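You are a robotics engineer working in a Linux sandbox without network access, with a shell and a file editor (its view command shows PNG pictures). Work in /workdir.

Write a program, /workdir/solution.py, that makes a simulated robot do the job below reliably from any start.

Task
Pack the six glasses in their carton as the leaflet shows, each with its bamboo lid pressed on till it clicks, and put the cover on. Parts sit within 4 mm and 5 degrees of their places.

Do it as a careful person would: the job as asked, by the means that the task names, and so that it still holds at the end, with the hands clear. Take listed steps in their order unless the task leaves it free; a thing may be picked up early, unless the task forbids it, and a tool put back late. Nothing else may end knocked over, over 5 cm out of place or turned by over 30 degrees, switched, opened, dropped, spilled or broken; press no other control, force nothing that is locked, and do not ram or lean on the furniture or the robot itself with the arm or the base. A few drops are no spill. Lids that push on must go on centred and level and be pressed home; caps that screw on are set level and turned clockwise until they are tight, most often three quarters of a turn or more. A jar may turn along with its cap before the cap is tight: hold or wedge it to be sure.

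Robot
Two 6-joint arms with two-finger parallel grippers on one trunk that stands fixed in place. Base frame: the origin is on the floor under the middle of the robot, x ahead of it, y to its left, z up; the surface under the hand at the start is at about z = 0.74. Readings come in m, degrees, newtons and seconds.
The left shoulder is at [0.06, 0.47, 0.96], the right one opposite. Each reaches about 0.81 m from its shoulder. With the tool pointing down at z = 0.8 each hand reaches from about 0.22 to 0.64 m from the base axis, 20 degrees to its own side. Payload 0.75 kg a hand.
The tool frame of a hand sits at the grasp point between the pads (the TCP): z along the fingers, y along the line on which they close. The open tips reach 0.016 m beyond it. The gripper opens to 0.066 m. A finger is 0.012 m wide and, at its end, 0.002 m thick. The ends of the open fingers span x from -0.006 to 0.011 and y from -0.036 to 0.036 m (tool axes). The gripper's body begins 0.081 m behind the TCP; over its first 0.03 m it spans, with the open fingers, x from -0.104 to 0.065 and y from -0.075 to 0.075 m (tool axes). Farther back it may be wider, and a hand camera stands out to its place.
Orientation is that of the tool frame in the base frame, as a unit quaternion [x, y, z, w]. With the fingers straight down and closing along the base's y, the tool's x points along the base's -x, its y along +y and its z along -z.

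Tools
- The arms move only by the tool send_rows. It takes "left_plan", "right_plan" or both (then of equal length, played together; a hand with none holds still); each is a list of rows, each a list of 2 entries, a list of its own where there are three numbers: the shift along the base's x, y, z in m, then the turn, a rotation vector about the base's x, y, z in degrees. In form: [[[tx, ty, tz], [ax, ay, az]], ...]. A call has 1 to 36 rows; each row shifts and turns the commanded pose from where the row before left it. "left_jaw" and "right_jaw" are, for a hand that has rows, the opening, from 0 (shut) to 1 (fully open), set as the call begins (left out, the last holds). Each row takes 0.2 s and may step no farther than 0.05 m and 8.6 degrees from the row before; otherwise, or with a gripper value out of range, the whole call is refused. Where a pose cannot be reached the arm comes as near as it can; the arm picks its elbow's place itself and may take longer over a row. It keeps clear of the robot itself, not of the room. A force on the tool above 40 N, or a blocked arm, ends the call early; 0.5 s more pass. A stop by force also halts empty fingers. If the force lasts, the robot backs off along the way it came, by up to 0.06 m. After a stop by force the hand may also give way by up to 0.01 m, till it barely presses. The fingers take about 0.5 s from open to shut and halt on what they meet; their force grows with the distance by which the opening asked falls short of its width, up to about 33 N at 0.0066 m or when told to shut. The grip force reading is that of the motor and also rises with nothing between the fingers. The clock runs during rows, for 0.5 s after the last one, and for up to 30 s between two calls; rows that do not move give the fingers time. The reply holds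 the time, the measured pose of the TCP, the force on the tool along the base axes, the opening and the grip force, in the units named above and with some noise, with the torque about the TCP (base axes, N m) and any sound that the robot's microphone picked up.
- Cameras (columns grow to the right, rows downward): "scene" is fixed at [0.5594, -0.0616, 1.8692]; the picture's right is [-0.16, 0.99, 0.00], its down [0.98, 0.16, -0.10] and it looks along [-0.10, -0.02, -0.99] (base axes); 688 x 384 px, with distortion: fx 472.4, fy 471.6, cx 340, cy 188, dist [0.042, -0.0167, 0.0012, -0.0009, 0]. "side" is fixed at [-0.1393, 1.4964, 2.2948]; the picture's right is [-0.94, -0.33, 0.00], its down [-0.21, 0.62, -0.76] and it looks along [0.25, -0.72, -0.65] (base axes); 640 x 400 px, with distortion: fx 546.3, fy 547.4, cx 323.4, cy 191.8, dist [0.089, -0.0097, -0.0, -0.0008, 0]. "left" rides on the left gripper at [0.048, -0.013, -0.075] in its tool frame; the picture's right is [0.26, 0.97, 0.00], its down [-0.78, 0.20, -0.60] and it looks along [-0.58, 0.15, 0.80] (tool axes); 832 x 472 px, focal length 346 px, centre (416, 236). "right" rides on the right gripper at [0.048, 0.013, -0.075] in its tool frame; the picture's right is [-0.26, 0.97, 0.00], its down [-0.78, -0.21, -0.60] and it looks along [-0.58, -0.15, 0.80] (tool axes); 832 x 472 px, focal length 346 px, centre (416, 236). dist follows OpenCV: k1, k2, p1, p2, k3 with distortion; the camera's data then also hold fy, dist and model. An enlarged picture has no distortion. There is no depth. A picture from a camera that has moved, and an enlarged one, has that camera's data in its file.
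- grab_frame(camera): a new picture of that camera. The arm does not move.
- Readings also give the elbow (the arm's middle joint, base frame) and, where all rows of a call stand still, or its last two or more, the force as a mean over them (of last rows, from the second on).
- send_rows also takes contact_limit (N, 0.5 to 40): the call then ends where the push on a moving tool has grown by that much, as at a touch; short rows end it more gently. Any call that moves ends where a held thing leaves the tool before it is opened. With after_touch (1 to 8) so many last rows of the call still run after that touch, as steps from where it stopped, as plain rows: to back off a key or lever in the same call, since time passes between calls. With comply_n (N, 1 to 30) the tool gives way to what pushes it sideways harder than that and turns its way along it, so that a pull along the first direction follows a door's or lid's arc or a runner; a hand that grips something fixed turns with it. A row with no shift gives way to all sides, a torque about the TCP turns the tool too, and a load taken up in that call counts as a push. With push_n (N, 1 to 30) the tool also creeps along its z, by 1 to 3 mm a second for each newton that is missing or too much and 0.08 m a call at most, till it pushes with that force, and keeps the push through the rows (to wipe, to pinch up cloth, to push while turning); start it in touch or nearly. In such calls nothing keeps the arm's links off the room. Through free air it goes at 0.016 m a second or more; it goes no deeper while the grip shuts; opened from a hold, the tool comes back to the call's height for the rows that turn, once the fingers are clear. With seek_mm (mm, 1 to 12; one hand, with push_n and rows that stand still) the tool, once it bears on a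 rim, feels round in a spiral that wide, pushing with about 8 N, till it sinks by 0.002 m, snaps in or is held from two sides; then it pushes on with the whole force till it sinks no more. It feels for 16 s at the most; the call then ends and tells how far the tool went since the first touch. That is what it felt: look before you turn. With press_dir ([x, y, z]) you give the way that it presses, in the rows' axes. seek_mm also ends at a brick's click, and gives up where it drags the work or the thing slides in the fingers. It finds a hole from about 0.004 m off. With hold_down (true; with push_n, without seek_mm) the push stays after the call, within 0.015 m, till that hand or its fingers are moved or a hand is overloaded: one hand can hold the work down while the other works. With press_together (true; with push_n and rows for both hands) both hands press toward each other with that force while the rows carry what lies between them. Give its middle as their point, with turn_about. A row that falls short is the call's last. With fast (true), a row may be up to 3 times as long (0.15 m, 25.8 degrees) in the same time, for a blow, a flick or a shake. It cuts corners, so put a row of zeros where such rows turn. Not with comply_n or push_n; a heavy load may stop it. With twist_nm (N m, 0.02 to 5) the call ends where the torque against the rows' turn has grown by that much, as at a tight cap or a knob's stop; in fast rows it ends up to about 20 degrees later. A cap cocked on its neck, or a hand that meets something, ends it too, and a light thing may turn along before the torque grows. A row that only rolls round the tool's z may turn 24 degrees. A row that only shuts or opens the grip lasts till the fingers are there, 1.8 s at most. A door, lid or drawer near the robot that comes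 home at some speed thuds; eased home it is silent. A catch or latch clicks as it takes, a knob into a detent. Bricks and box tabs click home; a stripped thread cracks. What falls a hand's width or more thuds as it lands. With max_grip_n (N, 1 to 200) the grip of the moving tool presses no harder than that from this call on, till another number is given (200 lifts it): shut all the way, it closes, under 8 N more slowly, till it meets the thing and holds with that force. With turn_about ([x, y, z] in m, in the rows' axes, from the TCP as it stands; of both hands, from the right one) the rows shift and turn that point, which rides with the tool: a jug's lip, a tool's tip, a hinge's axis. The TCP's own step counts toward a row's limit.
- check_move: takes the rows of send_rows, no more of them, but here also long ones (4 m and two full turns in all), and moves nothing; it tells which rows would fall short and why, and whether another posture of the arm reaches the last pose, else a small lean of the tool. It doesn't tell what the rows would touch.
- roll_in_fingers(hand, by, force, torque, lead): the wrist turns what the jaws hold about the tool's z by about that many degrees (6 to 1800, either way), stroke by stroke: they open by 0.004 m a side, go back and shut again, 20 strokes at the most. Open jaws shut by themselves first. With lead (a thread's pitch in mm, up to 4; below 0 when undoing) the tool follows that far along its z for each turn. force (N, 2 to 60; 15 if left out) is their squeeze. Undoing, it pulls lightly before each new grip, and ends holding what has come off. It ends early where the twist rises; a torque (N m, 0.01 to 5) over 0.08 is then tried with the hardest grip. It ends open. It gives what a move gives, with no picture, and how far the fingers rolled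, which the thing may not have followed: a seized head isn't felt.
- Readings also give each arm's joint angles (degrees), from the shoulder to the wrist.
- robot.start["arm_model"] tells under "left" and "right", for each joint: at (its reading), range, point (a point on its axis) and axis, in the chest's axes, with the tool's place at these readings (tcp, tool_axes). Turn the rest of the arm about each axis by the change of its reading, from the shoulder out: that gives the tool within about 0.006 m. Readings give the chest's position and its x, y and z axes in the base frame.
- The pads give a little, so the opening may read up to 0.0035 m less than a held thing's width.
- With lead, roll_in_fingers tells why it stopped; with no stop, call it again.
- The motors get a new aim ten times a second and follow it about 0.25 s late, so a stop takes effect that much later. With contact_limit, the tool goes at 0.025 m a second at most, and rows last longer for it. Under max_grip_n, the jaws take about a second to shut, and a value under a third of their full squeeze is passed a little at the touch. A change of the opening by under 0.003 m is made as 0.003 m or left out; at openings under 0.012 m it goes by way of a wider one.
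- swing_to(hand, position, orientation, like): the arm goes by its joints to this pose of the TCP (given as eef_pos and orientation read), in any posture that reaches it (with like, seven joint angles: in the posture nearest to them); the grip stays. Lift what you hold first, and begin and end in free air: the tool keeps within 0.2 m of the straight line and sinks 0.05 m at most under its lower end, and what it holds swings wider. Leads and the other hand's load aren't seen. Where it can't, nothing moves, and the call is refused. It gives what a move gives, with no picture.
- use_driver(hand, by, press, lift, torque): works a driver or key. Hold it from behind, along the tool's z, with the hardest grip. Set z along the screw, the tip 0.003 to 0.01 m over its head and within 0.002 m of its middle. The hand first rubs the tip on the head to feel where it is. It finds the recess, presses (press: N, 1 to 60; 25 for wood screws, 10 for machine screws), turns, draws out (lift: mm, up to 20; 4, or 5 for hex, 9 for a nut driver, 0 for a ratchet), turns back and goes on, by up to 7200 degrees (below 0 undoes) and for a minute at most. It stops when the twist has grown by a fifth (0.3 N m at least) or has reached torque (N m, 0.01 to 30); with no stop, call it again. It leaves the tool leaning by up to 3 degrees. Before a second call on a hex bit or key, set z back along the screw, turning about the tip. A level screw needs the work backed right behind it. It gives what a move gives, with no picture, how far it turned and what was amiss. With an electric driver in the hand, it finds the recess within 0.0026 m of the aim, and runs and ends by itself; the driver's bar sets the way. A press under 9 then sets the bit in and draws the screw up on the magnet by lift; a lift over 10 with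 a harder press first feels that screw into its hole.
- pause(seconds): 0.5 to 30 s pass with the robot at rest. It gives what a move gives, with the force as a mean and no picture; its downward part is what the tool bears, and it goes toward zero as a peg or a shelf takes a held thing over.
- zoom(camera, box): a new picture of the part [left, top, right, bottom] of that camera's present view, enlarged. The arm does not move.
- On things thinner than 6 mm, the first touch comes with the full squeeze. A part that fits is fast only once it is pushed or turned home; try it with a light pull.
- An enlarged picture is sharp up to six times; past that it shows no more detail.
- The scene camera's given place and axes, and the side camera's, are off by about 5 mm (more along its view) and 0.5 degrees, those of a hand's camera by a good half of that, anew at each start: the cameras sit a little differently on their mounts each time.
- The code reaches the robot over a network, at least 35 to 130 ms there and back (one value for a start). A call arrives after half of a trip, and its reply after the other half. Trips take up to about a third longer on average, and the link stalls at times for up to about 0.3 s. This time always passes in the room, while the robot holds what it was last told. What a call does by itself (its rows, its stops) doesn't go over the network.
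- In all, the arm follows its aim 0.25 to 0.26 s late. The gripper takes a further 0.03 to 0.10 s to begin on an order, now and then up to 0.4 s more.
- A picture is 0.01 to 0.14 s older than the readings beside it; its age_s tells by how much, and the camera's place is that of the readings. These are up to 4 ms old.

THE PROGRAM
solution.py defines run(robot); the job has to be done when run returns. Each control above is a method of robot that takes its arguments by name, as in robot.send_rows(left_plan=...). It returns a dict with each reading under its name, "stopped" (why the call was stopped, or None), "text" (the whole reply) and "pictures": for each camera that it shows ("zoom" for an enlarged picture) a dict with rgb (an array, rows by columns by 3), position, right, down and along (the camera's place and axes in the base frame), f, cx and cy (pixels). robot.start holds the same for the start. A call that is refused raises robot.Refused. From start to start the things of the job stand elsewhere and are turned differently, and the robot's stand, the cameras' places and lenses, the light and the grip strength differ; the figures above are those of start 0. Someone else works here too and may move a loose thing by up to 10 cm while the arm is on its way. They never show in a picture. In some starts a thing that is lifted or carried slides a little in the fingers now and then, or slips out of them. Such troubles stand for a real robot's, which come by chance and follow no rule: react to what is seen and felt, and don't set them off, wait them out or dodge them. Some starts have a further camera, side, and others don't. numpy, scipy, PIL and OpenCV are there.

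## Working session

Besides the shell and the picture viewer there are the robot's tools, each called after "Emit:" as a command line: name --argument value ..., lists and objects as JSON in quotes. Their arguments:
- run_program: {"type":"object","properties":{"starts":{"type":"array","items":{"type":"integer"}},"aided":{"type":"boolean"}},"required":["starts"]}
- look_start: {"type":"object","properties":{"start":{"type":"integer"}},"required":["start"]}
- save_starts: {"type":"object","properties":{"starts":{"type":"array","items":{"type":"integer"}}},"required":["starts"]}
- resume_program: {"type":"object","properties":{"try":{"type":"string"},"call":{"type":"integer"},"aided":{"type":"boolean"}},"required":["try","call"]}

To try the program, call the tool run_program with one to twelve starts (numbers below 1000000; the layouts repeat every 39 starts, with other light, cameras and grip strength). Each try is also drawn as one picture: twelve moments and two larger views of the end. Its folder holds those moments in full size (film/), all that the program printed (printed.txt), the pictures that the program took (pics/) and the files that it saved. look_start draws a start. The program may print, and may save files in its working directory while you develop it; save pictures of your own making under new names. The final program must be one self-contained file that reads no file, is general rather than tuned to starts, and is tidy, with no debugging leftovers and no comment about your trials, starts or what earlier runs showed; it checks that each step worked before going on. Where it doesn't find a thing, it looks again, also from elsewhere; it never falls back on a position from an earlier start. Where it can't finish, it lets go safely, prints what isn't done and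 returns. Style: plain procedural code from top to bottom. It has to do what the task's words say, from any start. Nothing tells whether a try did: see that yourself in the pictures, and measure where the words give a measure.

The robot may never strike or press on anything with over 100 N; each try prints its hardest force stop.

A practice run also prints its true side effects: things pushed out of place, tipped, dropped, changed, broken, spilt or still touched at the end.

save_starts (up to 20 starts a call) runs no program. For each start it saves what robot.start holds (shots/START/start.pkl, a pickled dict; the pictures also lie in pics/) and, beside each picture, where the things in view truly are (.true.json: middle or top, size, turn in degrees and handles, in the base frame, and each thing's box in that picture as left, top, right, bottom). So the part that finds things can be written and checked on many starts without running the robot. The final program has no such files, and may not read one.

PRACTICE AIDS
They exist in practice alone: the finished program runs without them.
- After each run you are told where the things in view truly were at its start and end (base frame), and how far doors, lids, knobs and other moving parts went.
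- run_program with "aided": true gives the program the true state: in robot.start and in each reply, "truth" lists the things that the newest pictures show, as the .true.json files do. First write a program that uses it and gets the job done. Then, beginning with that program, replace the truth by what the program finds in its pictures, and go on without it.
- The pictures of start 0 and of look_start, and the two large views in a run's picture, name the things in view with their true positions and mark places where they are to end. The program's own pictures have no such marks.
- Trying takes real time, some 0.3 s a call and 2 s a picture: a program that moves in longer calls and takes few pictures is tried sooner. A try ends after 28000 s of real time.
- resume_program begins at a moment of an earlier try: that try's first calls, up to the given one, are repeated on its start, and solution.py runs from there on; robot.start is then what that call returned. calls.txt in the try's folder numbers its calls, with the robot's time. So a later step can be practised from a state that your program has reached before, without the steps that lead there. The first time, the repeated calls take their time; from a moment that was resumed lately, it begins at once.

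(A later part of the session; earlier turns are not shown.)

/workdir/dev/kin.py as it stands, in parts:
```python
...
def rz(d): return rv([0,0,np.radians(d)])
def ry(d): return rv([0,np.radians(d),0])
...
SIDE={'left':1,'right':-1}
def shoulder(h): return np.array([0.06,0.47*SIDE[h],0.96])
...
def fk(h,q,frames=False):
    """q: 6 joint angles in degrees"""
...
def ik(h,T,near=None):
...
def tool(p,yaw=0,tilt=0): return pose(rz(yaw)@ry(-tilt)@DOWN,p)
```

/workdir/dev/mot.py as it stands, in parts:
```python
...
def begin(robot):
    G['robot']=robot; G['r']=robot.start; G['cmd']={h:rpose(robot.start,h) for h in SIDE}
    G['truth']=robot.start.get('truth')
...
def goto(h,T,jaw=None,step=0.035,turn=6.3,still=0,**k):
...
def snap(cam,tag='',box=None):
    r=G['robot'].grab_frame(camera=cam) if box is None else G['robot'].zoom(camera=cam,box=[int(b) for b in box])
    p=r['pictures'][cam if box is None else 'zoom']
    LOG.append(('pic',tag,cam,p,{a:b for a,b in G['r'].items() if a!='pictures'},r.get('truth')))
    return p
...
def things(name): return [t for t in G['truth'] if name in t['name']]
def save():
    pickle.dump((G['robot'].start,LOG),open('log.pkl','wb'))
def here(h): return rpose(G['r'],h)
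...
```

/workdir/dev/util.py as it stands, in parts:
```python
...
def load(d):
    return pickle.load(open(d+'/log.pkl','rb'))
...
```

```bash
cd /workdir && cat dev/vis0.py && cat dev/e3.py && cat summ.py sheet.py
```

```text
from util import *
def campose(p): return pose(np.array([p['right'],p['down'],p['along']]).T,p['position'])
def orth(T):
    U,_,V=np.linalg.svd(T[:3,:3]); return pose(U@V,T[:3,3])
def proj(p,C,X):
    Y=(X-C[:3,3])@C[:3,:3]; x=Y[:,0]/Y[:,2]; y=Y[:,1]/Y[:,2]
    if 'dist' in p:
        k1,k2,p1,p2,k3=p['dist']; r2=x*x+y*y; g=1+k1*r2+k2*r2**2+k3*r2**3
        x,y=x*g+2*p1*x*y+p2*(r2+2*x*x),y*g+p1*(r2+2*y*y)+2*p2*x*y
    return np.c_[p['cx']+p['f']*x,p['cy']+p.get('fy',p['f'])*y]-0.5
def tf(T,P): return P@T[:3,:3].T+T[:3,3]
def build(edges,boxes,step=4):
    P=[];D=[];S=[];I=[]
    for i,(a,b,s,n) in enumerate(edges):
        a=np.array(a,float);b=np.array(b,float)
        t=(np.arange(n)+0.5)/n
        P.append(a+t[:,None]*(b-a)); D.append(np.tile((b-a)/np.linalg.norm(b-a),(n,1))); S.append(np.tile(s,(n,1))); I+= [i]*n
    return dict(P=np.vstack(P)*1e-3,D=np.vstack(D),S=np.vstack(S).astype(float),I=np.array(I),B=np.array(boxes,float)*1e-3)
def hidden(B,o,P,eps=2e-4):
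    d=P-o; d[np.abs(d)<1e-9]=1e-9
    lo=(B[None,:,0::2]+eps-o)/d[:,None]; hi=(B[None,:,1::2]-eps-o)/d[:,None]
    a=np.minimum(lo,hi).max(2); b=np.maximum(lo,hi).min(2)
    return ((a<b)&(a<1)&(b>0)).any(1)
CG=dict(ox=100.5,oy=82.5,oh=55.,nx=96.,ny=78.,h=78.,ix=93.,iy=75.,p0=48.,p1=51.,t0=64.,t1=67.,fl=3.)
def carton(g):
    ox,oy,oh,nx,ny,h,ix,iy,p0,p1,t0,t1,fl=[g[k] for k in CG]
    E=[]
    def rect(x0,x1,y0,y1,z,s,nx_,ny_,m=2):
        E.extend([((x0+m,y0,z),(x1-m,y0,z),(0,s,0),nx_),((x0+m,y1,z),(x1-m,y1,z),(0,-s,0),nx_),((x0,y0+m,z),(x0,y1-m,z),(s,0,0),ny_),((x1,y0+m,z),(x1,y1-m,z),(-s,0,0),ny_)])
    rect(-nx,nx,-ny,ny,h,1,45,38); rect(-ix,ix,-iy,p0,h,-1,45,30); rect(-ix,t0,p1,iy,h,-1,38,6); rect(t1,ix,p1,iy,h,-1,6,6)
    rect(-ox,ox,-oy,oy,oh,1,45,38)
    rect(-ox,ox,-oy,oy,0,0,45,38)
    for sx in (-1,1):
        for sy in (-1,1): E.append(((sx*ox,sy*oy,3),(sx*ox,sy*oy,oh-3),(0,0,0),12))
    B=[(-ox,-ix,-oy,oy,0,oh),(ix,ox,-oy,oy,0,oh),(-ox,ox,-oy,-iy,0,oh),(-ox,ox,iy,oy,0,oh),
       (-nx,-ix,-ny,ny,0,h),(ix,nx,-ny,ny,0,h),(-nx,nx,-ny,-iy,0,h),(-nx,nx,iy,ny,0,h),(-ix,ix,p0,p1,0,h),(t0,t1,p1,iy,0,h),(-ox,ox,-oy,oy,0,fl)]
    return build(E,B)
def prep(p):
    im=p['rgb'].astype(np.float32); p['img']=im
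    return im
def measure(p,C,T,M,rng,mask=None):
    X=tf(T,M['P']); u=proj(p,C,X); t=proj(p,C,X+1e-4*M['D']@T[:3,:3].T)-u; t/=np.linalg.norm(t,axis=1)[:,None]+1e-12
    n=np.c_[-t[:,1],t[:,0]]; s=np.sign(((proj(p,C,X+1e-4*M['S']@T[:3,:3].T)-u)*n).sum(1))
    H,W=p['rgb'].shape[:2]
    ok=~hidden(M['B'],tf(inv(T),C[:3,3]),M['P'])&(u[:,0]>3)&(u[:,0]<W-4)&(u[:,1]>3)&(u[:,1]<H-4)&((X-C[:3,3])@C[:3,2]>0.02)
    if mask is not None: ok&=~mask[np.clip(u[:,1].astype(int),0,H-1),np.clip(u[:,0].astype(int),0,W-1)]
    i=np.flatnonzero(ok); u,t,n,s=u[i],t[i],n[i],s[i]
    k=np.arange(-rng-1.5,rng+1.51,0.5)
    pr=0
    for a in (-2,-1,0,1,2):
        q=(u[:,None]+a*t[:,None]+k[None,:,None]*n[:,None]).astype(np.float32)
        pr=pr+cv2.remap(p['img'],q[...,0],q[...,1],cv2.INTER_LINEAR,borderMode=cv2.BORDER_REPLICATE)/5
    g=pr[:,4:]-pr[:,:-4]; k=k[2:-2]
    sc=np.where(s[:,None]!=0,g[...,0]*s[:,None],np.linalg.norm(g,axis=2)/1.3)
    pk=(sc[:,1:-1]>=sc[:,:-2])&(sc[:,1:-1]>sc[:,2:])&(sc[:,1:-1]>5)
    j=np.argmax(np.where(pk,np.minimum(sc[:,1:-1],30)*np.exp(-0.5*(k[1:-1]/(0.7*rng))**2),0),1)+1
    r=np.arange(len(i)); a,b,c=sc[r,j-1],sc[r,j],sc[r,j+1]
    d=k[j]+0.5*np.clip(0.5*(a-c)/np.minimum(a-2*b+c,-1e-6),-1,1)
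    f=pk[r,j-1]
    return i[f],u[f]+d[f,None]*n[f],n[f],b[f],len(i)
def nudge(T,x): return pose(rv(x[3:])@T[:3,:3],T[:3,3]+x[:3])
def coarse(p,C,T,M,mask,span=40):
    R=cv2.GaussianBlur(p['img'][...,0],(0,0),1.0); gx=cv2.Sobel(R,cv2.CV_32F,1,0)/8; gy=cv2.Sobel(R,cv2.CV_32F,0,1)/8
    m=np.hypot(gx,gy); w=1/(m+4); gx*=w; gy*=w
    if mask is not None: gx[mask]=0; gy[mask]=0
    H,W=R.shape; best=(-1,None)
    X=tf(T,M['P']); vis=~hidden(M['B'],tf(inv(T),C[:3,3]),M['P'])&(np.abs(M['S']).sum(1)>0)
    X=X[vis]
    pad=span+2; gx=np.pad(gx,pad); gy=np.pad(gy,pad)
    sh=np.arange(-span,span+1,2)
    for roll in np.arange(-6,6.1,1):
      for dz in (-0.02,-0.01,0,0.01,0.02):
        C2=pose(rz(roll)@C[:3,:3],C[:3,3]+[0,0,dz])
        u=proj(p,C2,X); t=proj(p,C2,X+1e-4*M['D'][vis]@T[:3,:3].T)-u; t/=np.linalg.norm(t,axis=1)[:,None]
        n=np.c_[-t[:,1],t[:,0]]; n*=np.sign(((proj(p,C2,X+1e-4*M['S'][vis]@T[:3,:3].T)-u)*n).sum(1))[:,None]
        ok=(u[:,0]>0)&(u[:,0]<W-1)&(u[:,1]>0)&(u[:,1]<H-1)
        S=np.zeros((len(sh),len(sh)),np.float32)
        for (a,b),(nx,ny) in zip(np.round(u[ok]).astype(int)+pad,n[ok]):
            S+=gx[b-span:b+span+1:2,a-span:a+span+1:2]*nx+gy[b-span:b+span+1:2,a-span:a+span+1:2]*ny
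        j=np.unravel_index(S.argmax(),S.shape)
        if S[j]>best[0]: best=(S[j],C2,u[ok]+[sh[j[1]],sh[j[0]]],X[ok])
    _,C2,u,X=best
    for it in range(4):
        r=(u-proj(p,C2,X)).ravel(); J=np.array([(proj(p,nudge(C2,e*1e-6),X)-proj(p,C2,X)).ravel()/1e-6 for e in np.eye(6)]).T
        C2=nudge(C2,np.linalg.solve(J.T@J+np.diag([1e5]*3+[1e3]*3),J.T@r))
    return C2
def refine(p,C,T,M,mask,rngs=(5,4,3,2,2,2)):
    for rng in rngs:
        i,u,n,b,nv=measure(p,C,T,M,rng,mask); X=tf(T,M['P'][i])
        for it in range(3):
            u0=proj(p,C,X); r=((u-u0)*n).sum(1)
            J=np.array([((proj(p,nudge(C,e*1e-6),X)-u0)*n).sum(1)/1e-6 for e in np.eye(6)]).T
            w=np.minimum(b,25)/25/(1+(r/(0.25*rng))**2)**2
            Hh=(J*w[:,None]).T@J+np.diag([1e3]*3+[1e2]*3)
            C=nudge(C,np.linalg.solve(Hh,J.T@(w*r)))
    return C,(i,u,n,b,nv,r),Hh
def draw(p,C,T,M,m=None,sc=2):
    im=cv2.resize(p['rgb'][:,:,::-1].copy(),None,fx=sc,fy=sc,interpolation=cv2.INTER_CUBIC)
    vis=~hidden(M['B'],tf(inv(T),C[:3,3]),M['P'])
    for u in proj(p,C,tf(T,M['P'][vis])):
        if np.abs(u).max()<5000: cv2.circle(im,tuple(np.round((u+0.5)*sc-0.5).astype(int)),1,(0,0,255),-1)
    return im
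def aim(h,target,yaw,elev,dist):
    """tool pose whose camera looks at target; elev = degrees from the vertical"""
    d=rz(yaw)@ry(-elev)@np.array([0,0,-1.])
    T=tool([0,0,0],yaw,elev-22)
    T[:3,3]=np.array(target)-dist*d-T[:3,:3]@[0.048,-0.013*SIDE[h],-0.075]
    return T
def look(h,target,yaw,elev,dist,half,tag):
    T=aim(h,target,yaw,elev,dist); q=ik(h,T)
    if q is None or q[2]<20 or abs(q[5])>170 or q[4]>120 or T[2,3]<0.875: print('skip',tag,q,T[2,3]); return
    goto(h,pose(T[:3,:3],[*T[:2,3],max(T[2,3],0.95)])); goto(h,T)
    p=snap(h,tag); u=project(p,target)[0]; hh=half*346/dist
    u[1]=max(u[1],hh)
    snap(h,tag+'z',[u[0]-hh*1.76,u[1]-hh,u[0]+hh*1.76,u[1]+hh])
    goto(h,pose(T[:3,:3],[*T[:2,3],max(T[2,3],0.95)]))
def run(robot):
    begin(robot)
    try:
        for h in SIDE:
            goto(h,tool([*here(h)[:2,3],1.08]))
            goto(h,tool([0.33,0.3*SIDE[h],1.08])) if abs(here(h)[1,3])<0.3 else None
            goto(h,tool([0.22,0.72*SIDE[h],1.08]))
        snap('scene','park')
        c=things('six-cell')[0]; cc=np.array(c['centre'])
        cv=np.array(things('cover')[0]['centre']); g=np.array(things('glass')[1]['centre'])
        zoom_at('scene',cc,0.14,'carton'); zoom_at('scene',cv+[-0.07,-0.01,-0.04],0.24,'rtray'); zoom_at('scene',g+[-0.04,0,-0.04],0.24,'ltray')
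        zoom_at('side',cc,0.14,'carton'); zoom_at('side',cv+[-0.07,-0.01,-0.04],0.2,'rtray'); zoom_at('side',g+[-0.04,0,-0.04],0.2,'ltray')
        h='right'; goto(h,tool([0.3,-0.5,1.05]))
        d=things('short div')[1]['centre']
        look(h,d,0,50,0.25,0.06,'div')
        look(h,things('long div')[0]['centre'],0,25,0.26,0.075,'long')
        look(h,things('brush')[0]['centre'],10,50,0.25,0.07,'tube')
        look(h,cv+[0,0,0.03],30,45,0.25,0.07,'cover')
        look(h,things('straw')[0]['centre'],0,45,0.28,0.08,'straw')
        look(h,cc,60,35,0.26,0.08,'carton'); look(h,cc,0,35,0.26,0.08,'carton')
        goto(h,tool([0.3,-0.5,1.05]))
        h='left'; goto(h,tool([0.3,0.5,1.05]))
        look(h,g,-20,55,0.25,0.07,'glass'); look(h,g+[0,0,0.04],-20,20,0.2,0.05,'glass')
        l=np.array(things('lid')[0]['centre'])
        look(h,l,-30,55,0.31,0.036,'lid'); look(h,l,-10,20,0.23,0.036,'lid')
        look(h,cc,-70,35,0.26,0.08,'carton')
    finally: save()
import json,glob,pickle,numpy as np
def truth(s):
    out=[]
    for f in glob.glob(f'shots/{s}/pics/*.true.json'):
        for t in json.load(open(f))['things']:
            if not any(o['name']==t['name'] and np.allclose(o['centre'],t['centre'],atol=0.003) for o in out): out.append(t)
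    return out
if __name__=='__main__':
  for s in range(39):
    T=truth(s); st=pickle.load(open(f'shots/{s}/start.pkl','rb'))
    print(s,list(st['pictures']),np.round(st['pictures']['scene']['position'],2),st['pictures']['scene']['f'], 'L',np.round(st['left_eef_pos'],2),'R',np.round(st['right_eef_pos'],2))
    line=''
    for n in ['six-cell carton','carton cover','long divider','short divider','straw box','brush tube']:
        for t in T:
            if t['name']==n: line+=f" {n.split()[0][:5]}({t['centre'][0]:.3f},{t['centre'][1]:.3f},{t['foot_top_z'][0]:.3f},{t['yaw']:.0f})"
    print('  ',line)
    print('   G',[tuple(t['centre'][:2]) for t in T if 'glass' in t['name']])
    print('   L',[tuple(t['centre'][:2]) for t in T if 'lid' in t['name']])
    o={(t['name'],tuple(t['size'])) for t in T}
    if s==0: o0=o; print(o)
    elif o-o0: print('   DIFF',o-o0)
import sys, cv2, numpy as np
def sheet(files, out, cols, scale=1.0):
    ims=[cv2.imread(f) for f in files]
    ims=[cv2.resize(i,None,fx=scale,fy=scale,interpolation=cv2.INTER_AREA if scale<1 else cv2.INTER_CUBIC) for i in ims]
    h=max(i.shape[0] for i in ims); w=max(i.shape[1] for i in ims)
    rows=(len(ims)+cols-1)//cols
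    S=np.zeros((rows*h,cols*w,3),np.uint8)
    for k,(i,f) in enumerate(zip(ims,files)):
        r,c=divmod(k,cols); S[r*h:r*h+i.shape[0],c*w:c*w+i.shape[1]]=i
        cv2.putText(S,f[-34:],(c*w+3,r*h+14),cv2.FONT_HERSHEY_SIMPLEX,0.45,(0,255,255),1)
    cv2.imwrite(out,S)
if __name__=="__main__":
    sheet(sys.argv[4:],sys.argv[1],int(sys.argv[2]),float(sys.argv[3]))
```

View /workdir/start0/pics/000_scene.png

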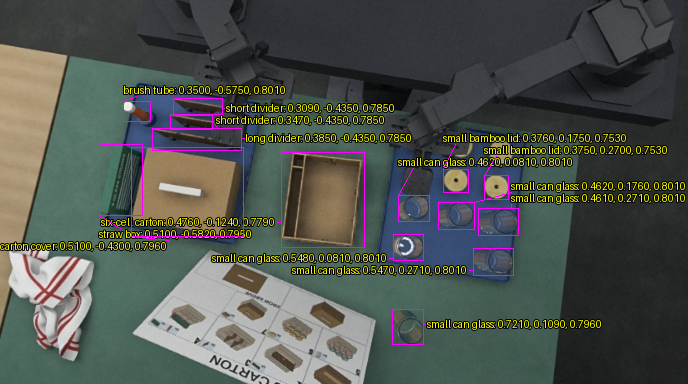

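```bash
cd /workdir && python3 summ.py 2>&1 | awk 'NR<=9' ; ls runs/008_start20/pics runs/008_start20 runs/009_start28/pics; python3 - <<'E'
import sys; sys.path.insert(0,'dev')
from util import *
st,L=load('runs/008_start20')
for i,e in enumerate(L):
    if e[0]=='pic': print(i,e[1],e[2],e[3]['rgb'].shape,round(e[3]['f'],1))
print(st.keys())
print(st['truth'][0])
E
```

```text
0 ['scene', 'right', 'left', 'side'] [ 0.56 -0.06  1.87] 472.4 L [0.35 0.05 0.97] R [ 0.33 -0.25  1.07]
    six-c(0.476,-0.124,0.740,-177) carto(0.510,-0.430,0.745,-90) long(0.385,-0.435,0.745,-90) short(0.347,-0.435,0.745,-90) short(0.309,-0.435,0.745,-90) straw(0.510,-0.582,0.745,0) brush(0.350,-0.575,0.745,90)
   G [(0.461, 0.271), (0.462, 0.176), (0.462, 0.081), (0.547, 0.271), (0.721, 0.109), (0.548, 0.081)]
   L [(0.375, 0.27), (0.376, 0.175), (0.376, 0.08)]
{('brush tube', (0.021, 0.021, 0.112)), ('carton cover', (0.201, 0.165, 0.103)), ('straw box', (0.152, 0.02, 0.1)), ('small bamboo lid', (0.055, 0.055, 0.017)), ('short divider', (0.121, 0.003, 0.08)), ('small can glass', (0.056, 0.056, 0.112)), ('six-cell carton', (0.201, 0.165, 0.078)), ('long divider', (0.184, 0.003, 0.08))}
1 ['scene', 'right', 'left', 'side'] [ 0.15 -0.14  1.82] 408.9 L [0.33 0.13 1.04] R [ 0.26 -0.12  1.07]
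    six-c(0.415,-0.065,0.740,27) carto(0.510,-0.330,0.745,-90) long(0.385,-0.335,0.745,-90) short(0.347,-0.335,0.745,-90) short(0.309,-0.335,0.745,-90) straw(0.510,-0.482,0.745,0) brush(0.350,-0.475,0.745,90)
   G [(0.483, 0.32), (0.483, 0.225), (0.479, 0.108), (0.569, 0.32), (0.569, 0.225), (0.569, 0.13)]
   L [(0.397, 0.32), (0.397, 0.225), (0.402, 0.11)]
runs/008_start20:
calls.txt
film
film.png
log.pkl
pics
printed.txt
solution.py

runs/008_start20/pics:
000_left.json
000_left.png
000_right.json
000_right.png
000_scene.json
000_scene.png
000_side.json
000_side.png
009_scene.json
009_scene.png
010_zoom.json
010_zoom.png
011_zoom.json
011_zoom.png
012_zoom.json
012_zoom.png
013_zoom.json
013_zoom.png
014_zoom.json
014_zoom.png
015_zoom.json
015_zoom.png
020_right.json
020_right.png
021_zoom.json
021_zoom.png
025_right.json
025_right.png
026_zoom.json
026_zoom.png
031_right.json
031_right.png
032_zoom.json
032_zoom.png
036_right.json
036_right.png
037_zoom.json
037_zoom.png
042_right.json
042_right.png
043_zoom.json
043_zoom.png
048_right.json
048_right.png
049_zoom.json
049_zoom.png
054_right.json
054_right.png
055_zoom.json
055_zoom.png
062_left.json
062_left.png
063_zoom.json
063_zoom.png
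068_left.json
068_left.png
069_zoom.json
069_zoom.png
074_left.json
074_left.png
075_zoom.json
075_zoom.png
079_left.json
079_left.png
080_zoom.json
080_zoom.png
085_left.json
085_left.png
086_zoom.json
086_zoom.png

runs/009_start28/pics:
000_left.json
000_left.png
000_right.json
000_right.png
000_scene.json
000_scene.png
000_side.json
000_side.png
007_left.json
007_left.png
008_zoom.json
008_zoom.png
010_left.json
010_left.png
013_left.json
013_left.png
014_zoom.json
014_zoom.png
016_left.json
016_left.png
019_left.json
019_left.png
022_left.json
022_left.png
023_zoom.json
023_zoom.png
025_left.json
025_left.png
026_zoom.json
026_zoom.png
029_left.json
029_left.png
030_zoom.json
030_zoom.png
032_left.json
032_left.png
033_zoom.json
033_zoom.png
039_left.json
039_left.png
041_left.json
041_left.png
043_left.json
043_left.png
046_left.json
046_left.png
048_left.json
048_left.png
050_left.json
050_left.png
054_right.json
054_right.png
056_right.json
056_right.png
059_right.json
059_right.png
061_right.json
061_right.png
063_right.json
063_right.png
066_right.json
066_right.png
6 park scene (384, 688, 3) 360.1
7 carton scene (382, 688, 3) 1478.9
8 rtray scene (382, 688, 3) 845.1
9 ltray scene (382, 688, 3) 901.8
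10 carton side (397, 640, 3) 1453.8
11 rtray side (397, 640, 3) 890.5
12 ltray side (397, 640, 3) 1241.8
16 div right (472, 832, 3) 346.2
17 divz right (472, 832, 3) 984.4
21 long right (472, 832, 3) 346.2
22 longz right (472, 832, 3) 817.0
26 tube right (472, 832, 3) 346.2
27 tubez right (472, 832, 3) 844.7
31 cover right (472, 832, 3) 346.2
32 coverz right (472, 832, 3) 844.7
36 straw right (472, 832, 3) 346.2
37 strawz right (472, 832, 3) 827.7
41 carton right (472, 832, 3) 346.2
42 cartonz right (472, 832, 3) 767.2
46 carton right (472, 832, 3) 346.2
47 cartonz right (472, 832, 3) 767.2
53 glass left (472, 832, 3) 346.2
54 glassz left (472, 832, 3) 842.3
58 glass left (472, 832, 3) 346.2
59 glassz left (472, 832, 3) 944.4
63 lid left (472, 832, 3) 346.2
64 lidz left (472, 832, 3) 2042.6
68 lid left (472, 832, 3) 346.2
69 lidz left (472, 832, 3) 1499.2
73 carton left (472, 832, 3) 346.2
74 cartonz left (472, 832, 3) 767.2
dict_keys(['stopped', 'text', 'time', 'left_eef_pos', 'left_orientation', 'left_contact_force', 'left_moment', 'left_width', 'left_grip_force', 'left_joint angles', 'left_elbow', 'right_eef_pos', 'right_orientation', 'right_contact_force', 'right_moment', 'right_width', 'right_grip_force', 'right_joint angles', 'right_elbow', 'chest position', 'chest axes', 'truth', 'pictures', 'arm_model'])
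{'name': 'six-cell carton', 'centre': [0.392, -0.068, 0.779], 'size': [0.201, 0.165, 0.078], 'yaw': 84.0, 'tilt': 0, 'foot_top_z': [0.74, 0.818]}
```

```bash
cd /workdir && P=runs/008_start20/pics && python3 sheet.py v/a.png 3 0.8 $P/010_zoom.png $P/011_zoom.png $P/012_zoom.png $P/021_zoom.png $P/026_zoom.png $P/032_zoom.png $P/037_zoom.png $P/043_zoom.png $P/049_zoom.png $P/055_zoom.png $P/063_zoom.png $P/069_zoom.png $P/075_zoom.png $P/080_zoom.png $P/085_left.png
```

```text
(no output)
```

View /workdir/v/a.png

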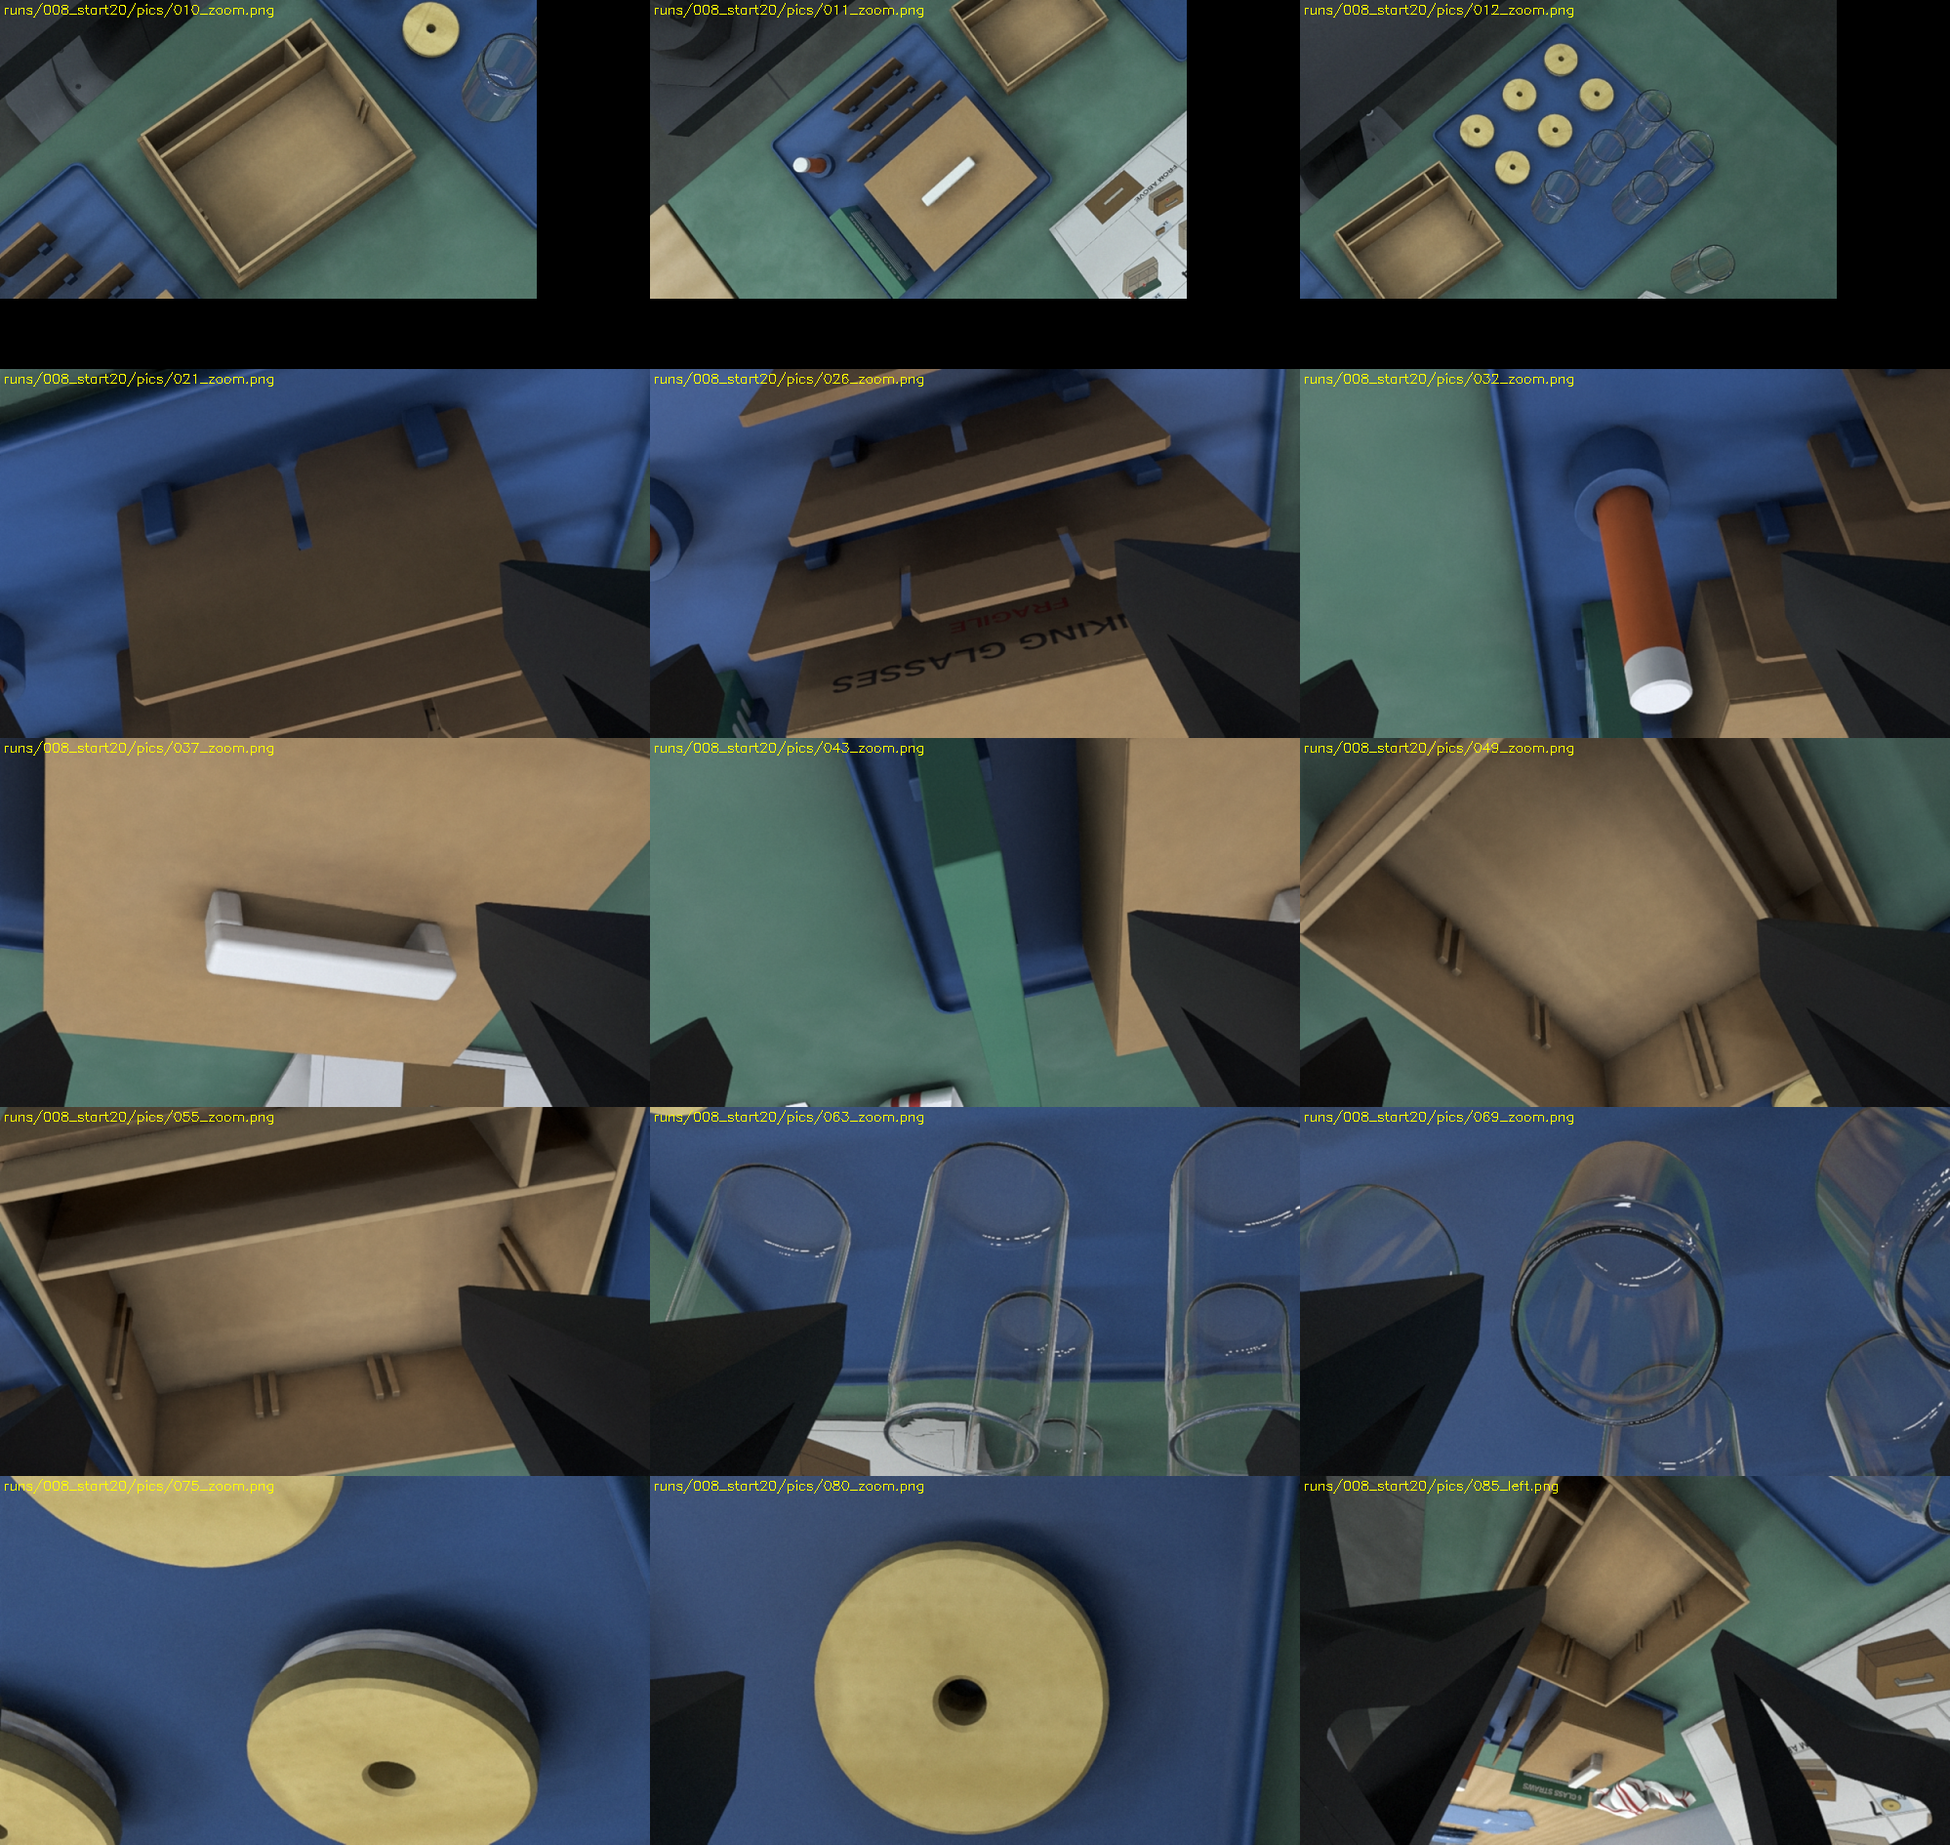

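```bash
cd /workdir && cat t1.py; cat dev/e2.py; rm -f v/data.pkl; python3 - <<'E'
import sys; sys.path.insert(0,'dev')
from util import *
st,L=load('runs/008_start20')
p=L[16][3]; print({k:v for k,v in p.items() if k!='rgb'}); print({k:v for k,v in L[16][4].items() if k not in('truth',)})
print(st['arm_model']['right'])
E
python3 summ.py | grep six-c | cut -c1-90
```

```text
from dev.util import *
from scipy.optimize import least_squares
C=pose(np.array([[0.2566,0.9665,0],[-0.7757,0.2060,-0.5966],[-0.5766,0.1531,0.8026]]).T,[0.048,-0.013,-0.075])
def pr(C,X):
    Y=(np.array(X)-C[:3,3])@C[:3,:3]; return np.array([416+346.2*Y[0]/Y[2],236+346.2*Y[1]/Y[2]])
def ray(C,u): return C[:3,:3]@np.array([(u[0]-416)/346.2,(u[1]-236)/346.2,1])
# (w, side, pixel)
A=[(0.066,-1,(301,128)),(0.053,-1,(325,134)),(0.026,-1,(374,147)),(0.066,1,(524,185)),(0.053,1,(505,180)),(0.026,1,(463,169))]
B=[(0.066,-1,(299,161)),(0.053,-1,(322,166)),(0.026,-1,(368,178)),(0.066,1,(513,211)),(0.053,1,(494,207)),(0.026,1,(453,197))]
def res(v):
    c=C.copy(); c[1,3]+=v[4]
    return np.concatenate([pr(c,[v[0],s*w/2,v[1]])-u for w,s,u in A]+[pr(c,[v[2],s*w/2,v[3]])-u for w,s,u in B])
r=least_squares(res,[0.006,0.016,-0.006,0.016,0]); print(r.x,np.round(r.fun,1))
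c=C.copy(); c[1,3]+=r.x[4]
def line(obs,p0,z):
    def res(v):
        o=[]
        for w,s,u in obs:
            a=pr(c,[p0[0],s*(w/2+p0[1]),p0[2]]); b=pr(c,[v[0],s*(w/2+v[1]),z]); d=(b-a)/np.linalg.norm(b-a); e=np.array(u)-a
            o.append(d[0]*e[1]-d[1]*e[0])
        return o
    q=least_squares(res,[0,0.005]); print(q.x,np.round(q.fun,1))
line([(0.066,-1,(128,470)),(0.053,-1,(170,470)),(0.026,-1,(262,470)),(0.066,1,(560,470)),(0.053,1,(534,470)),(0.026,1,(473,470))],[r.x[2],0,r.x[3]],-0.04)
line([(0.066,-1,(0,145)),(0.053,-1,(65,157)),(0.026,-1,(185,180)),(0.066,1,(770,305)),(0.053,1,(722,298)),(0.026,1,(650,284)),(0,-1,(290,203)),(0,1,(572,265))],[r.x[0],0.001,r.x[1]],-0.04)
def run(robot):
    begin(robot)
    try:
        h='left'; goto(h,tool([0.3,0.45,1.05]))
        h='right'
        c=things('six-cell')[0]; C=pose(rz(c['yaw']),[*c['centre'][:2],0.74])
        g=C@tool([0,0.063,0.075],180 if abs(c['yaw'])>90 else 0)
        up=lambda T,d: pose(T[:3,:3],T[:3,3]+[0,0,d])
        goto(h,up(g,0.1),jaw=1); show(h); snap(h); goto(h,g,step=0.015); show(h); snap(h)
        goto(h,g,jaw=0,still=6,max_grip_n=12); show(h,'grip'); snap(h); snap('side')
        goto(h,up(g,0.03),step=0.01,still=3); show(h,'lift'); print(G['r']['right_mean force']); zoom_at('side',C[:3,3],0.2)
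        C2=pose(rz(c['yaw']+45),[0.40,C[1,3]-0.0,0.74])
        g2=C2@inv(C)@g
        goto(h,up(g2,0.03),step=0.015,turn=4); show(h,'moved'); zoom_at('side',C[:3,3],0.2)
        goto(h,up(g2,-0.02),step=0.005,contact_limit=5); show(h,'down'); print(G['r']['text'])
        goto(h,G['cmd'][h],jaw=1,still=4); show(h,'open')
        goto(h,up(G['cmd'][h],0.1)); show(h,'up')
    finally: save()
{'position': array([ 0.1181, -0.3364,  0.9529]), 'right': array([0.2261, 0.9649, 0.1336]), 'down': array([ 0.402 , -0.2173,  0.8895]), 'along': array([ 0.8873, -0.1473, -0.437 ]), 'f': 346.2, 'cx': 416.0, 'cy': 236.0, 'age_s': 0.032}
{'stopped': None, 'text': "time: 17.4\nleft_eef_pos: [0.2188, 0.7182, 1.0838]\nleft_orientation: [0.0, 1.0, -0.014, 0.0]\nleft_contact_force: [0.2, -0.6, -1.0]\nleft_moment: [-0.01, 0.0, -0.01]\nleft_width: 0.066\nleft_grip_force: 0.1\nleft_joint angles: [-58.0, -11.2, 0.0, 97.8, 0.8, 94.7, -57.9]\nleft_elbow: [0.06, 0.4699, 1.2659]\nright_eef_pos: [0.1943, -0.3491, 0.9097]\nright_orientation: [0.003, 0.97, 0.006, 0.244]\nright_contact_force: [-0.2, 0.3, 1.6]\nright_moment: [-0.03, 0.0, -0.03]\nright_width: 0.066\nright_grip_force: 0.1\nright_joint angles: [71.4, -37.4, 0.0, 157.1, -32.8, 54.8, 89.6]\nright_elbow: [0.017, -0.5979, 1.234]\nright joints allow a turn about the tool's z of: [80.0, -260.0]\nchest position: [0.0001, 0.0, 0.96]\nchest axes: [[1.0, 0.0, 0.0], [0.0, 1.0, 0.0], [0.0, 0.0, 1.0]]", 'time': 17.4, 'left_eef_pos': [0.2188, 0.7182, 1.0838], 'left_orientation': [0.0, 1.0, -0.014, 0.0], 'left_contact_force': [0.2, -0.6, -1.0], 'left_moment': [-0.01, 0.0, -0.01], 'left_width': 0.066, 'left_grip_force': 0.1, 'left_joint angles': [-58.0, -11.2, 0.0, 97.8, 0.8, 94.7, -57.9], 'left_elbow': [0.06, 0.4699, 1.2659], 'right_eef_pos': [0.1943, -0.3491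, 0.9097], 'right_orientation': [0.003, 0.97, 0.006, 0.244], 'right_contact_force': [-0.2, 0.3, 1.6], 'right_moment': [-0.03, 0.0, -0.03], 'right_width': 0.066, 'right_grip_force': 0.1, 'right_joint angles': [71.4, -37.4, 0.0, 157.1, -32.8, 54.8, 89.6], 'right_elbow': [0.017, -0.5979, 1.234], "right joints allow a turn about the tool's z of": [80.0, -260.0], 'chest position': [0.0001, 0.0, 0.96], 'chest axes': [[1.0, 0.0, 0.0], [0.0, 1.0, 0.0], [0.0, 0.0, 1.0]]}
{'at': [50.58, 8.58, 0.0, 75.97, -0.06, 96.29, 50.26], 'range': [[-175.0, 175.0], [-104.0, 70.0], [0.0, 0.0], [2.0, 178.0], [-175.0, 175.0], [-105.0, 126.0], [-175.0, 175.0]], 'point': [[0.06, -0.47, -0.0481], [0.06, -0.47, 0.0], [0.06, -0.47, 0.0], [0.1258, -0.3899, 0.2877], [0.2523, -0.2361, 0.3067], [0.3155, -0.1592, 0.3162], [0.3146, -0.1605, 0.2115]], 'axis': [[0.0, 0.0, 1.0], [-0.7725, 0.6351, 0.0], [0.0, 0.0, 0.0], [-0.7725, 0.6351, 0.0], [0.6322, 0.769, 0.0949], [-0.7724, 0.6351, -0.0011], [-0.0085, -0.0121, -0.9999]], 'slides': [False, False, False, False, False, False, False], 'tcp': [0.3139, -0.1616, 0.1165], 'tool_axes': [[-1.0, -0.0045, 0.0078], [-0.0046, 0.9999, -0.0121], [-0.0077, -0.0121, -0.9999]]}
    six-c(0.476,-0.124,0.740,-177) carto(0.510,-0.430,0.745,-90) long(0.385,-0.435,0.745,-
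{('short divider', (0.121, 0.003, 0.08)), ('straw box', (0.152, 0.02, 0.1)), ('small bambo
    six-c(0.415,-0.065,0.740,27) carto(0.510,-0.330,0.745,-90) long(0.385,-0.335,0.745,-90
    six-c(0.509,-0.069,0.740,18) carto(0.510,-0.330,0.745,-90) long(0.385,-0.335,0.745,-90
    six-c(0.469,0.042,0.740,33) carto(0.510,-0.230,0.745,-90) long(0.385,-0.235,0.745,-90)
    six-c(0.440,-0.032,0.740,104) carto(0.510,-0.330,0.745,-90) long(0.385,-0.335,0.745,-9
    six-c(0.476,-0.135,0.740,-9) carto(0.560,-0.380,0.745,-90) long(0.435,-0.385,0.745,-90
    six-c(0.583,-0.118,0.740,2) carto(0.612,-0.405,0.745,-89) long(0.488,-0.412,0.745,-89)
    six-c(0.411,-0.017,0.740,-103) carto(0.512,-0.283,0.745,-90) long(0.387,-0.287,0.745,-
    six-c(0.486,-0.075,0.740,-174) carto(0.562,-0.330,0.745,-91) long(0.437,-0.333,0.745,-
    six-c(0.417,-0.073,0.740,-79) carto(0.510,-0.330,0.745,-90) long(0.385,-0.335,0.745,-9
    six-c(0.568,-0.122,0.740,176) carto(0.565,-0.388,0.745,-91) long(0.440,-0.392,0.745,-9
    six-c(0.473,-0.012,0.740,89) carto(0.560,-0.280,0.745,-90) long(0.435,-0.285,0.745,-90
    six-c(0.475,-0.076,0.740,-160) carto(0.510,-0.330,0.745,-90) long(0.385,-0.335,0.745,-
    six-c(0.492,-0.062,0.740,-73) carto(0.510,-0.330,0.745,-90) long(0.385,-0.335,0.745,-9
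    six-c(0.558,-0.014,0.740,12) carto(0.560,-0.280,0.745,-90) long(0.435,-0.285,0.745,-90
    six-c(0.477,-0.103,0.740,13) carto(0.560,-0.380,0.745,-90) long(0.435,-0.385,0.745,-90
    six-c(0.466,-0.070,0.740,-21) carto(0.510,-0.330,0.745,-90) long(0.385,-0.335,0.745,-9
    six-c(0.506,-0.060,0.740,-161) carto(0.515,-0.320,0.745,-91) long(0.390,-0.323,0.745,-
    six-c(0.468,0.033,0.740,-89) carto(0.510,-0.230,0.745,-90) long(0.385,-0.235,0.745,-90
    six-c(0.496,-0.106,0.740,173) carto(0.510,-0.380,0.745,-90) long(0.385,-0.385,0.745,-9
    six-c(0.392,-0.068,0.740,84) carto(0.510,-0.330,0.745,-90) long(0.385,-0.335,0.745,-90
    six-c(0.407,0.027,0.740,0) carto(0.512,-0.297,0.745,-89) long(0.387,-0.304,0.745,-89) 
    six-c(0.525,-0.112,0.740,-95) carto(0.510,-0.380,0.745,-90) long(0.385,-0.385,0.745,-9
    six-c(0.495,0.000,0.740,18) carto(0.560,-0.280,0.745,-90) long(0.435,-0.285,0.745,-90)
    six-c(0.405,-0.104,0.740,-17) carto(0.510,-0.380,0.745,-90) long(0.385,-0.385,0.745,-9
    six-c(0.443,-0.126,0.740,-97) carto(0.510,-0.380,0.745,-90) long(0.385,-0.385,0.745,-9
    six-c(0.486,-0.076,0.740,-10) carto(0.562,-0.326,0.745,-93) long(0.437,-0.325,0.745,-9
    six-c(0.541,-0.023,0.740,-92) carto(0.610,-0.280,0.745,-90) long(0.485,-0.285,0.745,-9
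    six-c(0.504,-0.004,0.740,179) carto(0.510,-0.280,0.745,-90) long(0.385,-0.285,0.745,-9
    six-c(0.553,-0.114,0.740,82) carto(0.561,-0.381,0.745,-88) long(0.436,-0.391,0.745,-88
    six-c(0.383,-0.035,0.740,-156) carto(0.510,-0.330,0.745,-90) long(0.385,-0.335,0.745,-
    six-c(0.519,-0.022,0.740,-85) carto(0.510,-0.280,0.745,-90) long(0.385,-0.285,0.745,-9
    six-c(0.470,-0.069,0.740,-30) carto(0.513,-0.337,0.745,-90) long(0.388,-0.342,0.745,-9
    six-c(0.470,0.008,0.740,-154) carto(0.560,-0.280,0.745,-90) long(0.435,-0.285,0.745,-9
    six-c(0.553,-0.020,0.740,-90) carto(0.560,-0.280,0.745,-90) long(0.435,-0.285,0.745,-9
    six-c(0.523,-0.046,0.740,-71) carto(0.564,-0.364,0.745,86) long(0.432,-0.336,0.745,-94
    six-c(0.426,-0.065,0.740,-107) carto(0.510,-0.330,0.745,-90) long(0.385,-0.335,0.745,-
    six-c(0.433,-0.015,0.740,25) carto(0.560,-0.280,0.745,-90) long(0.435,-0.285,0.745,-90
    six-c(0.453,-0.069,0.740,-94) carto(0.514,-0.317,0.745,-92) long(0.389,-0.319,0.745,-9
```

```bash
cd /workdir && cat > dev/e5.py <<'E'
def aim(h,target,yaw,elev,dist,off=22):
    d=rz(yaw)@ry(-elev)@np.array([0,0,-1.])
    T=tool([0,0,0],yaw,elev-off)
    T[:3,3]=np.array(target)-dist*d-T[:3,:3]@[0.048,-0.013*SIDE[h],-0.075]
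    return T
def okq(q): return q is not None and q[2]>30 and abs(q[5])<160 and 10<q[4]<118 and abs(q[3])<120
def run(robot):
    begin(robot); rng=np.random.default_rng(1)
    try:
        for h in SIDE:
            goto(h,tool([*here(h)[:2,3],1.08]))
            goto(h,tool([0.33,0.3*SIDE[h],1.08])) if abs(here(h)[1,3])<0.3 else None
            goto(h,tool([0.22,0.72*SIDE[h],1.08]))
        cc=np.array(things('six-cell')[0]['centre'])+[0,0,0.02]
        for h in ('right','left'):
            az=np.degrees(np.arctan2(*(cc-shoulder(h))[1::-1]))
            goto(h,tool([0.33,0.3*SIDE[h],1.05]))
            T=aim(h,cc,az,28,0.27); q0=ik(h,T); print(h,q0)
            goto(h,T)
            if h=='right':
              for j in range(6):
                for d in (3,2.6,2.2,1.8,1.4,0,-3,-2.6,-2.2,-1.8,-1.4,0,3,0):
                    q=q0.copy(); q[j]+=d; goto(h,fk(h,q),still=1); snap(h,('sweep',j,d))
            n=0
            while n<30:
                T=aim(h,cc+rng.uniform(-0.02,0.02,3),az+rng.uniform(-90,90),rng.uniform(10,50),rng.uniform(0.22,0.32))
                if not okq(ik(h,T)) or T[2,3]<0.92: continue
                goto(h,T,still=1); snap(h,('rand',n)); n+=1
            goto(h,tool([0.33,0.3*SIDE[h],1.05])); goto(h,tool([0.22,0.72*SIDE[h],1.08]))
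    finally: save()
E
cat dev/kin.py dev/mot.py dev/e5.py > solution.py
```

```text
(no output)
```

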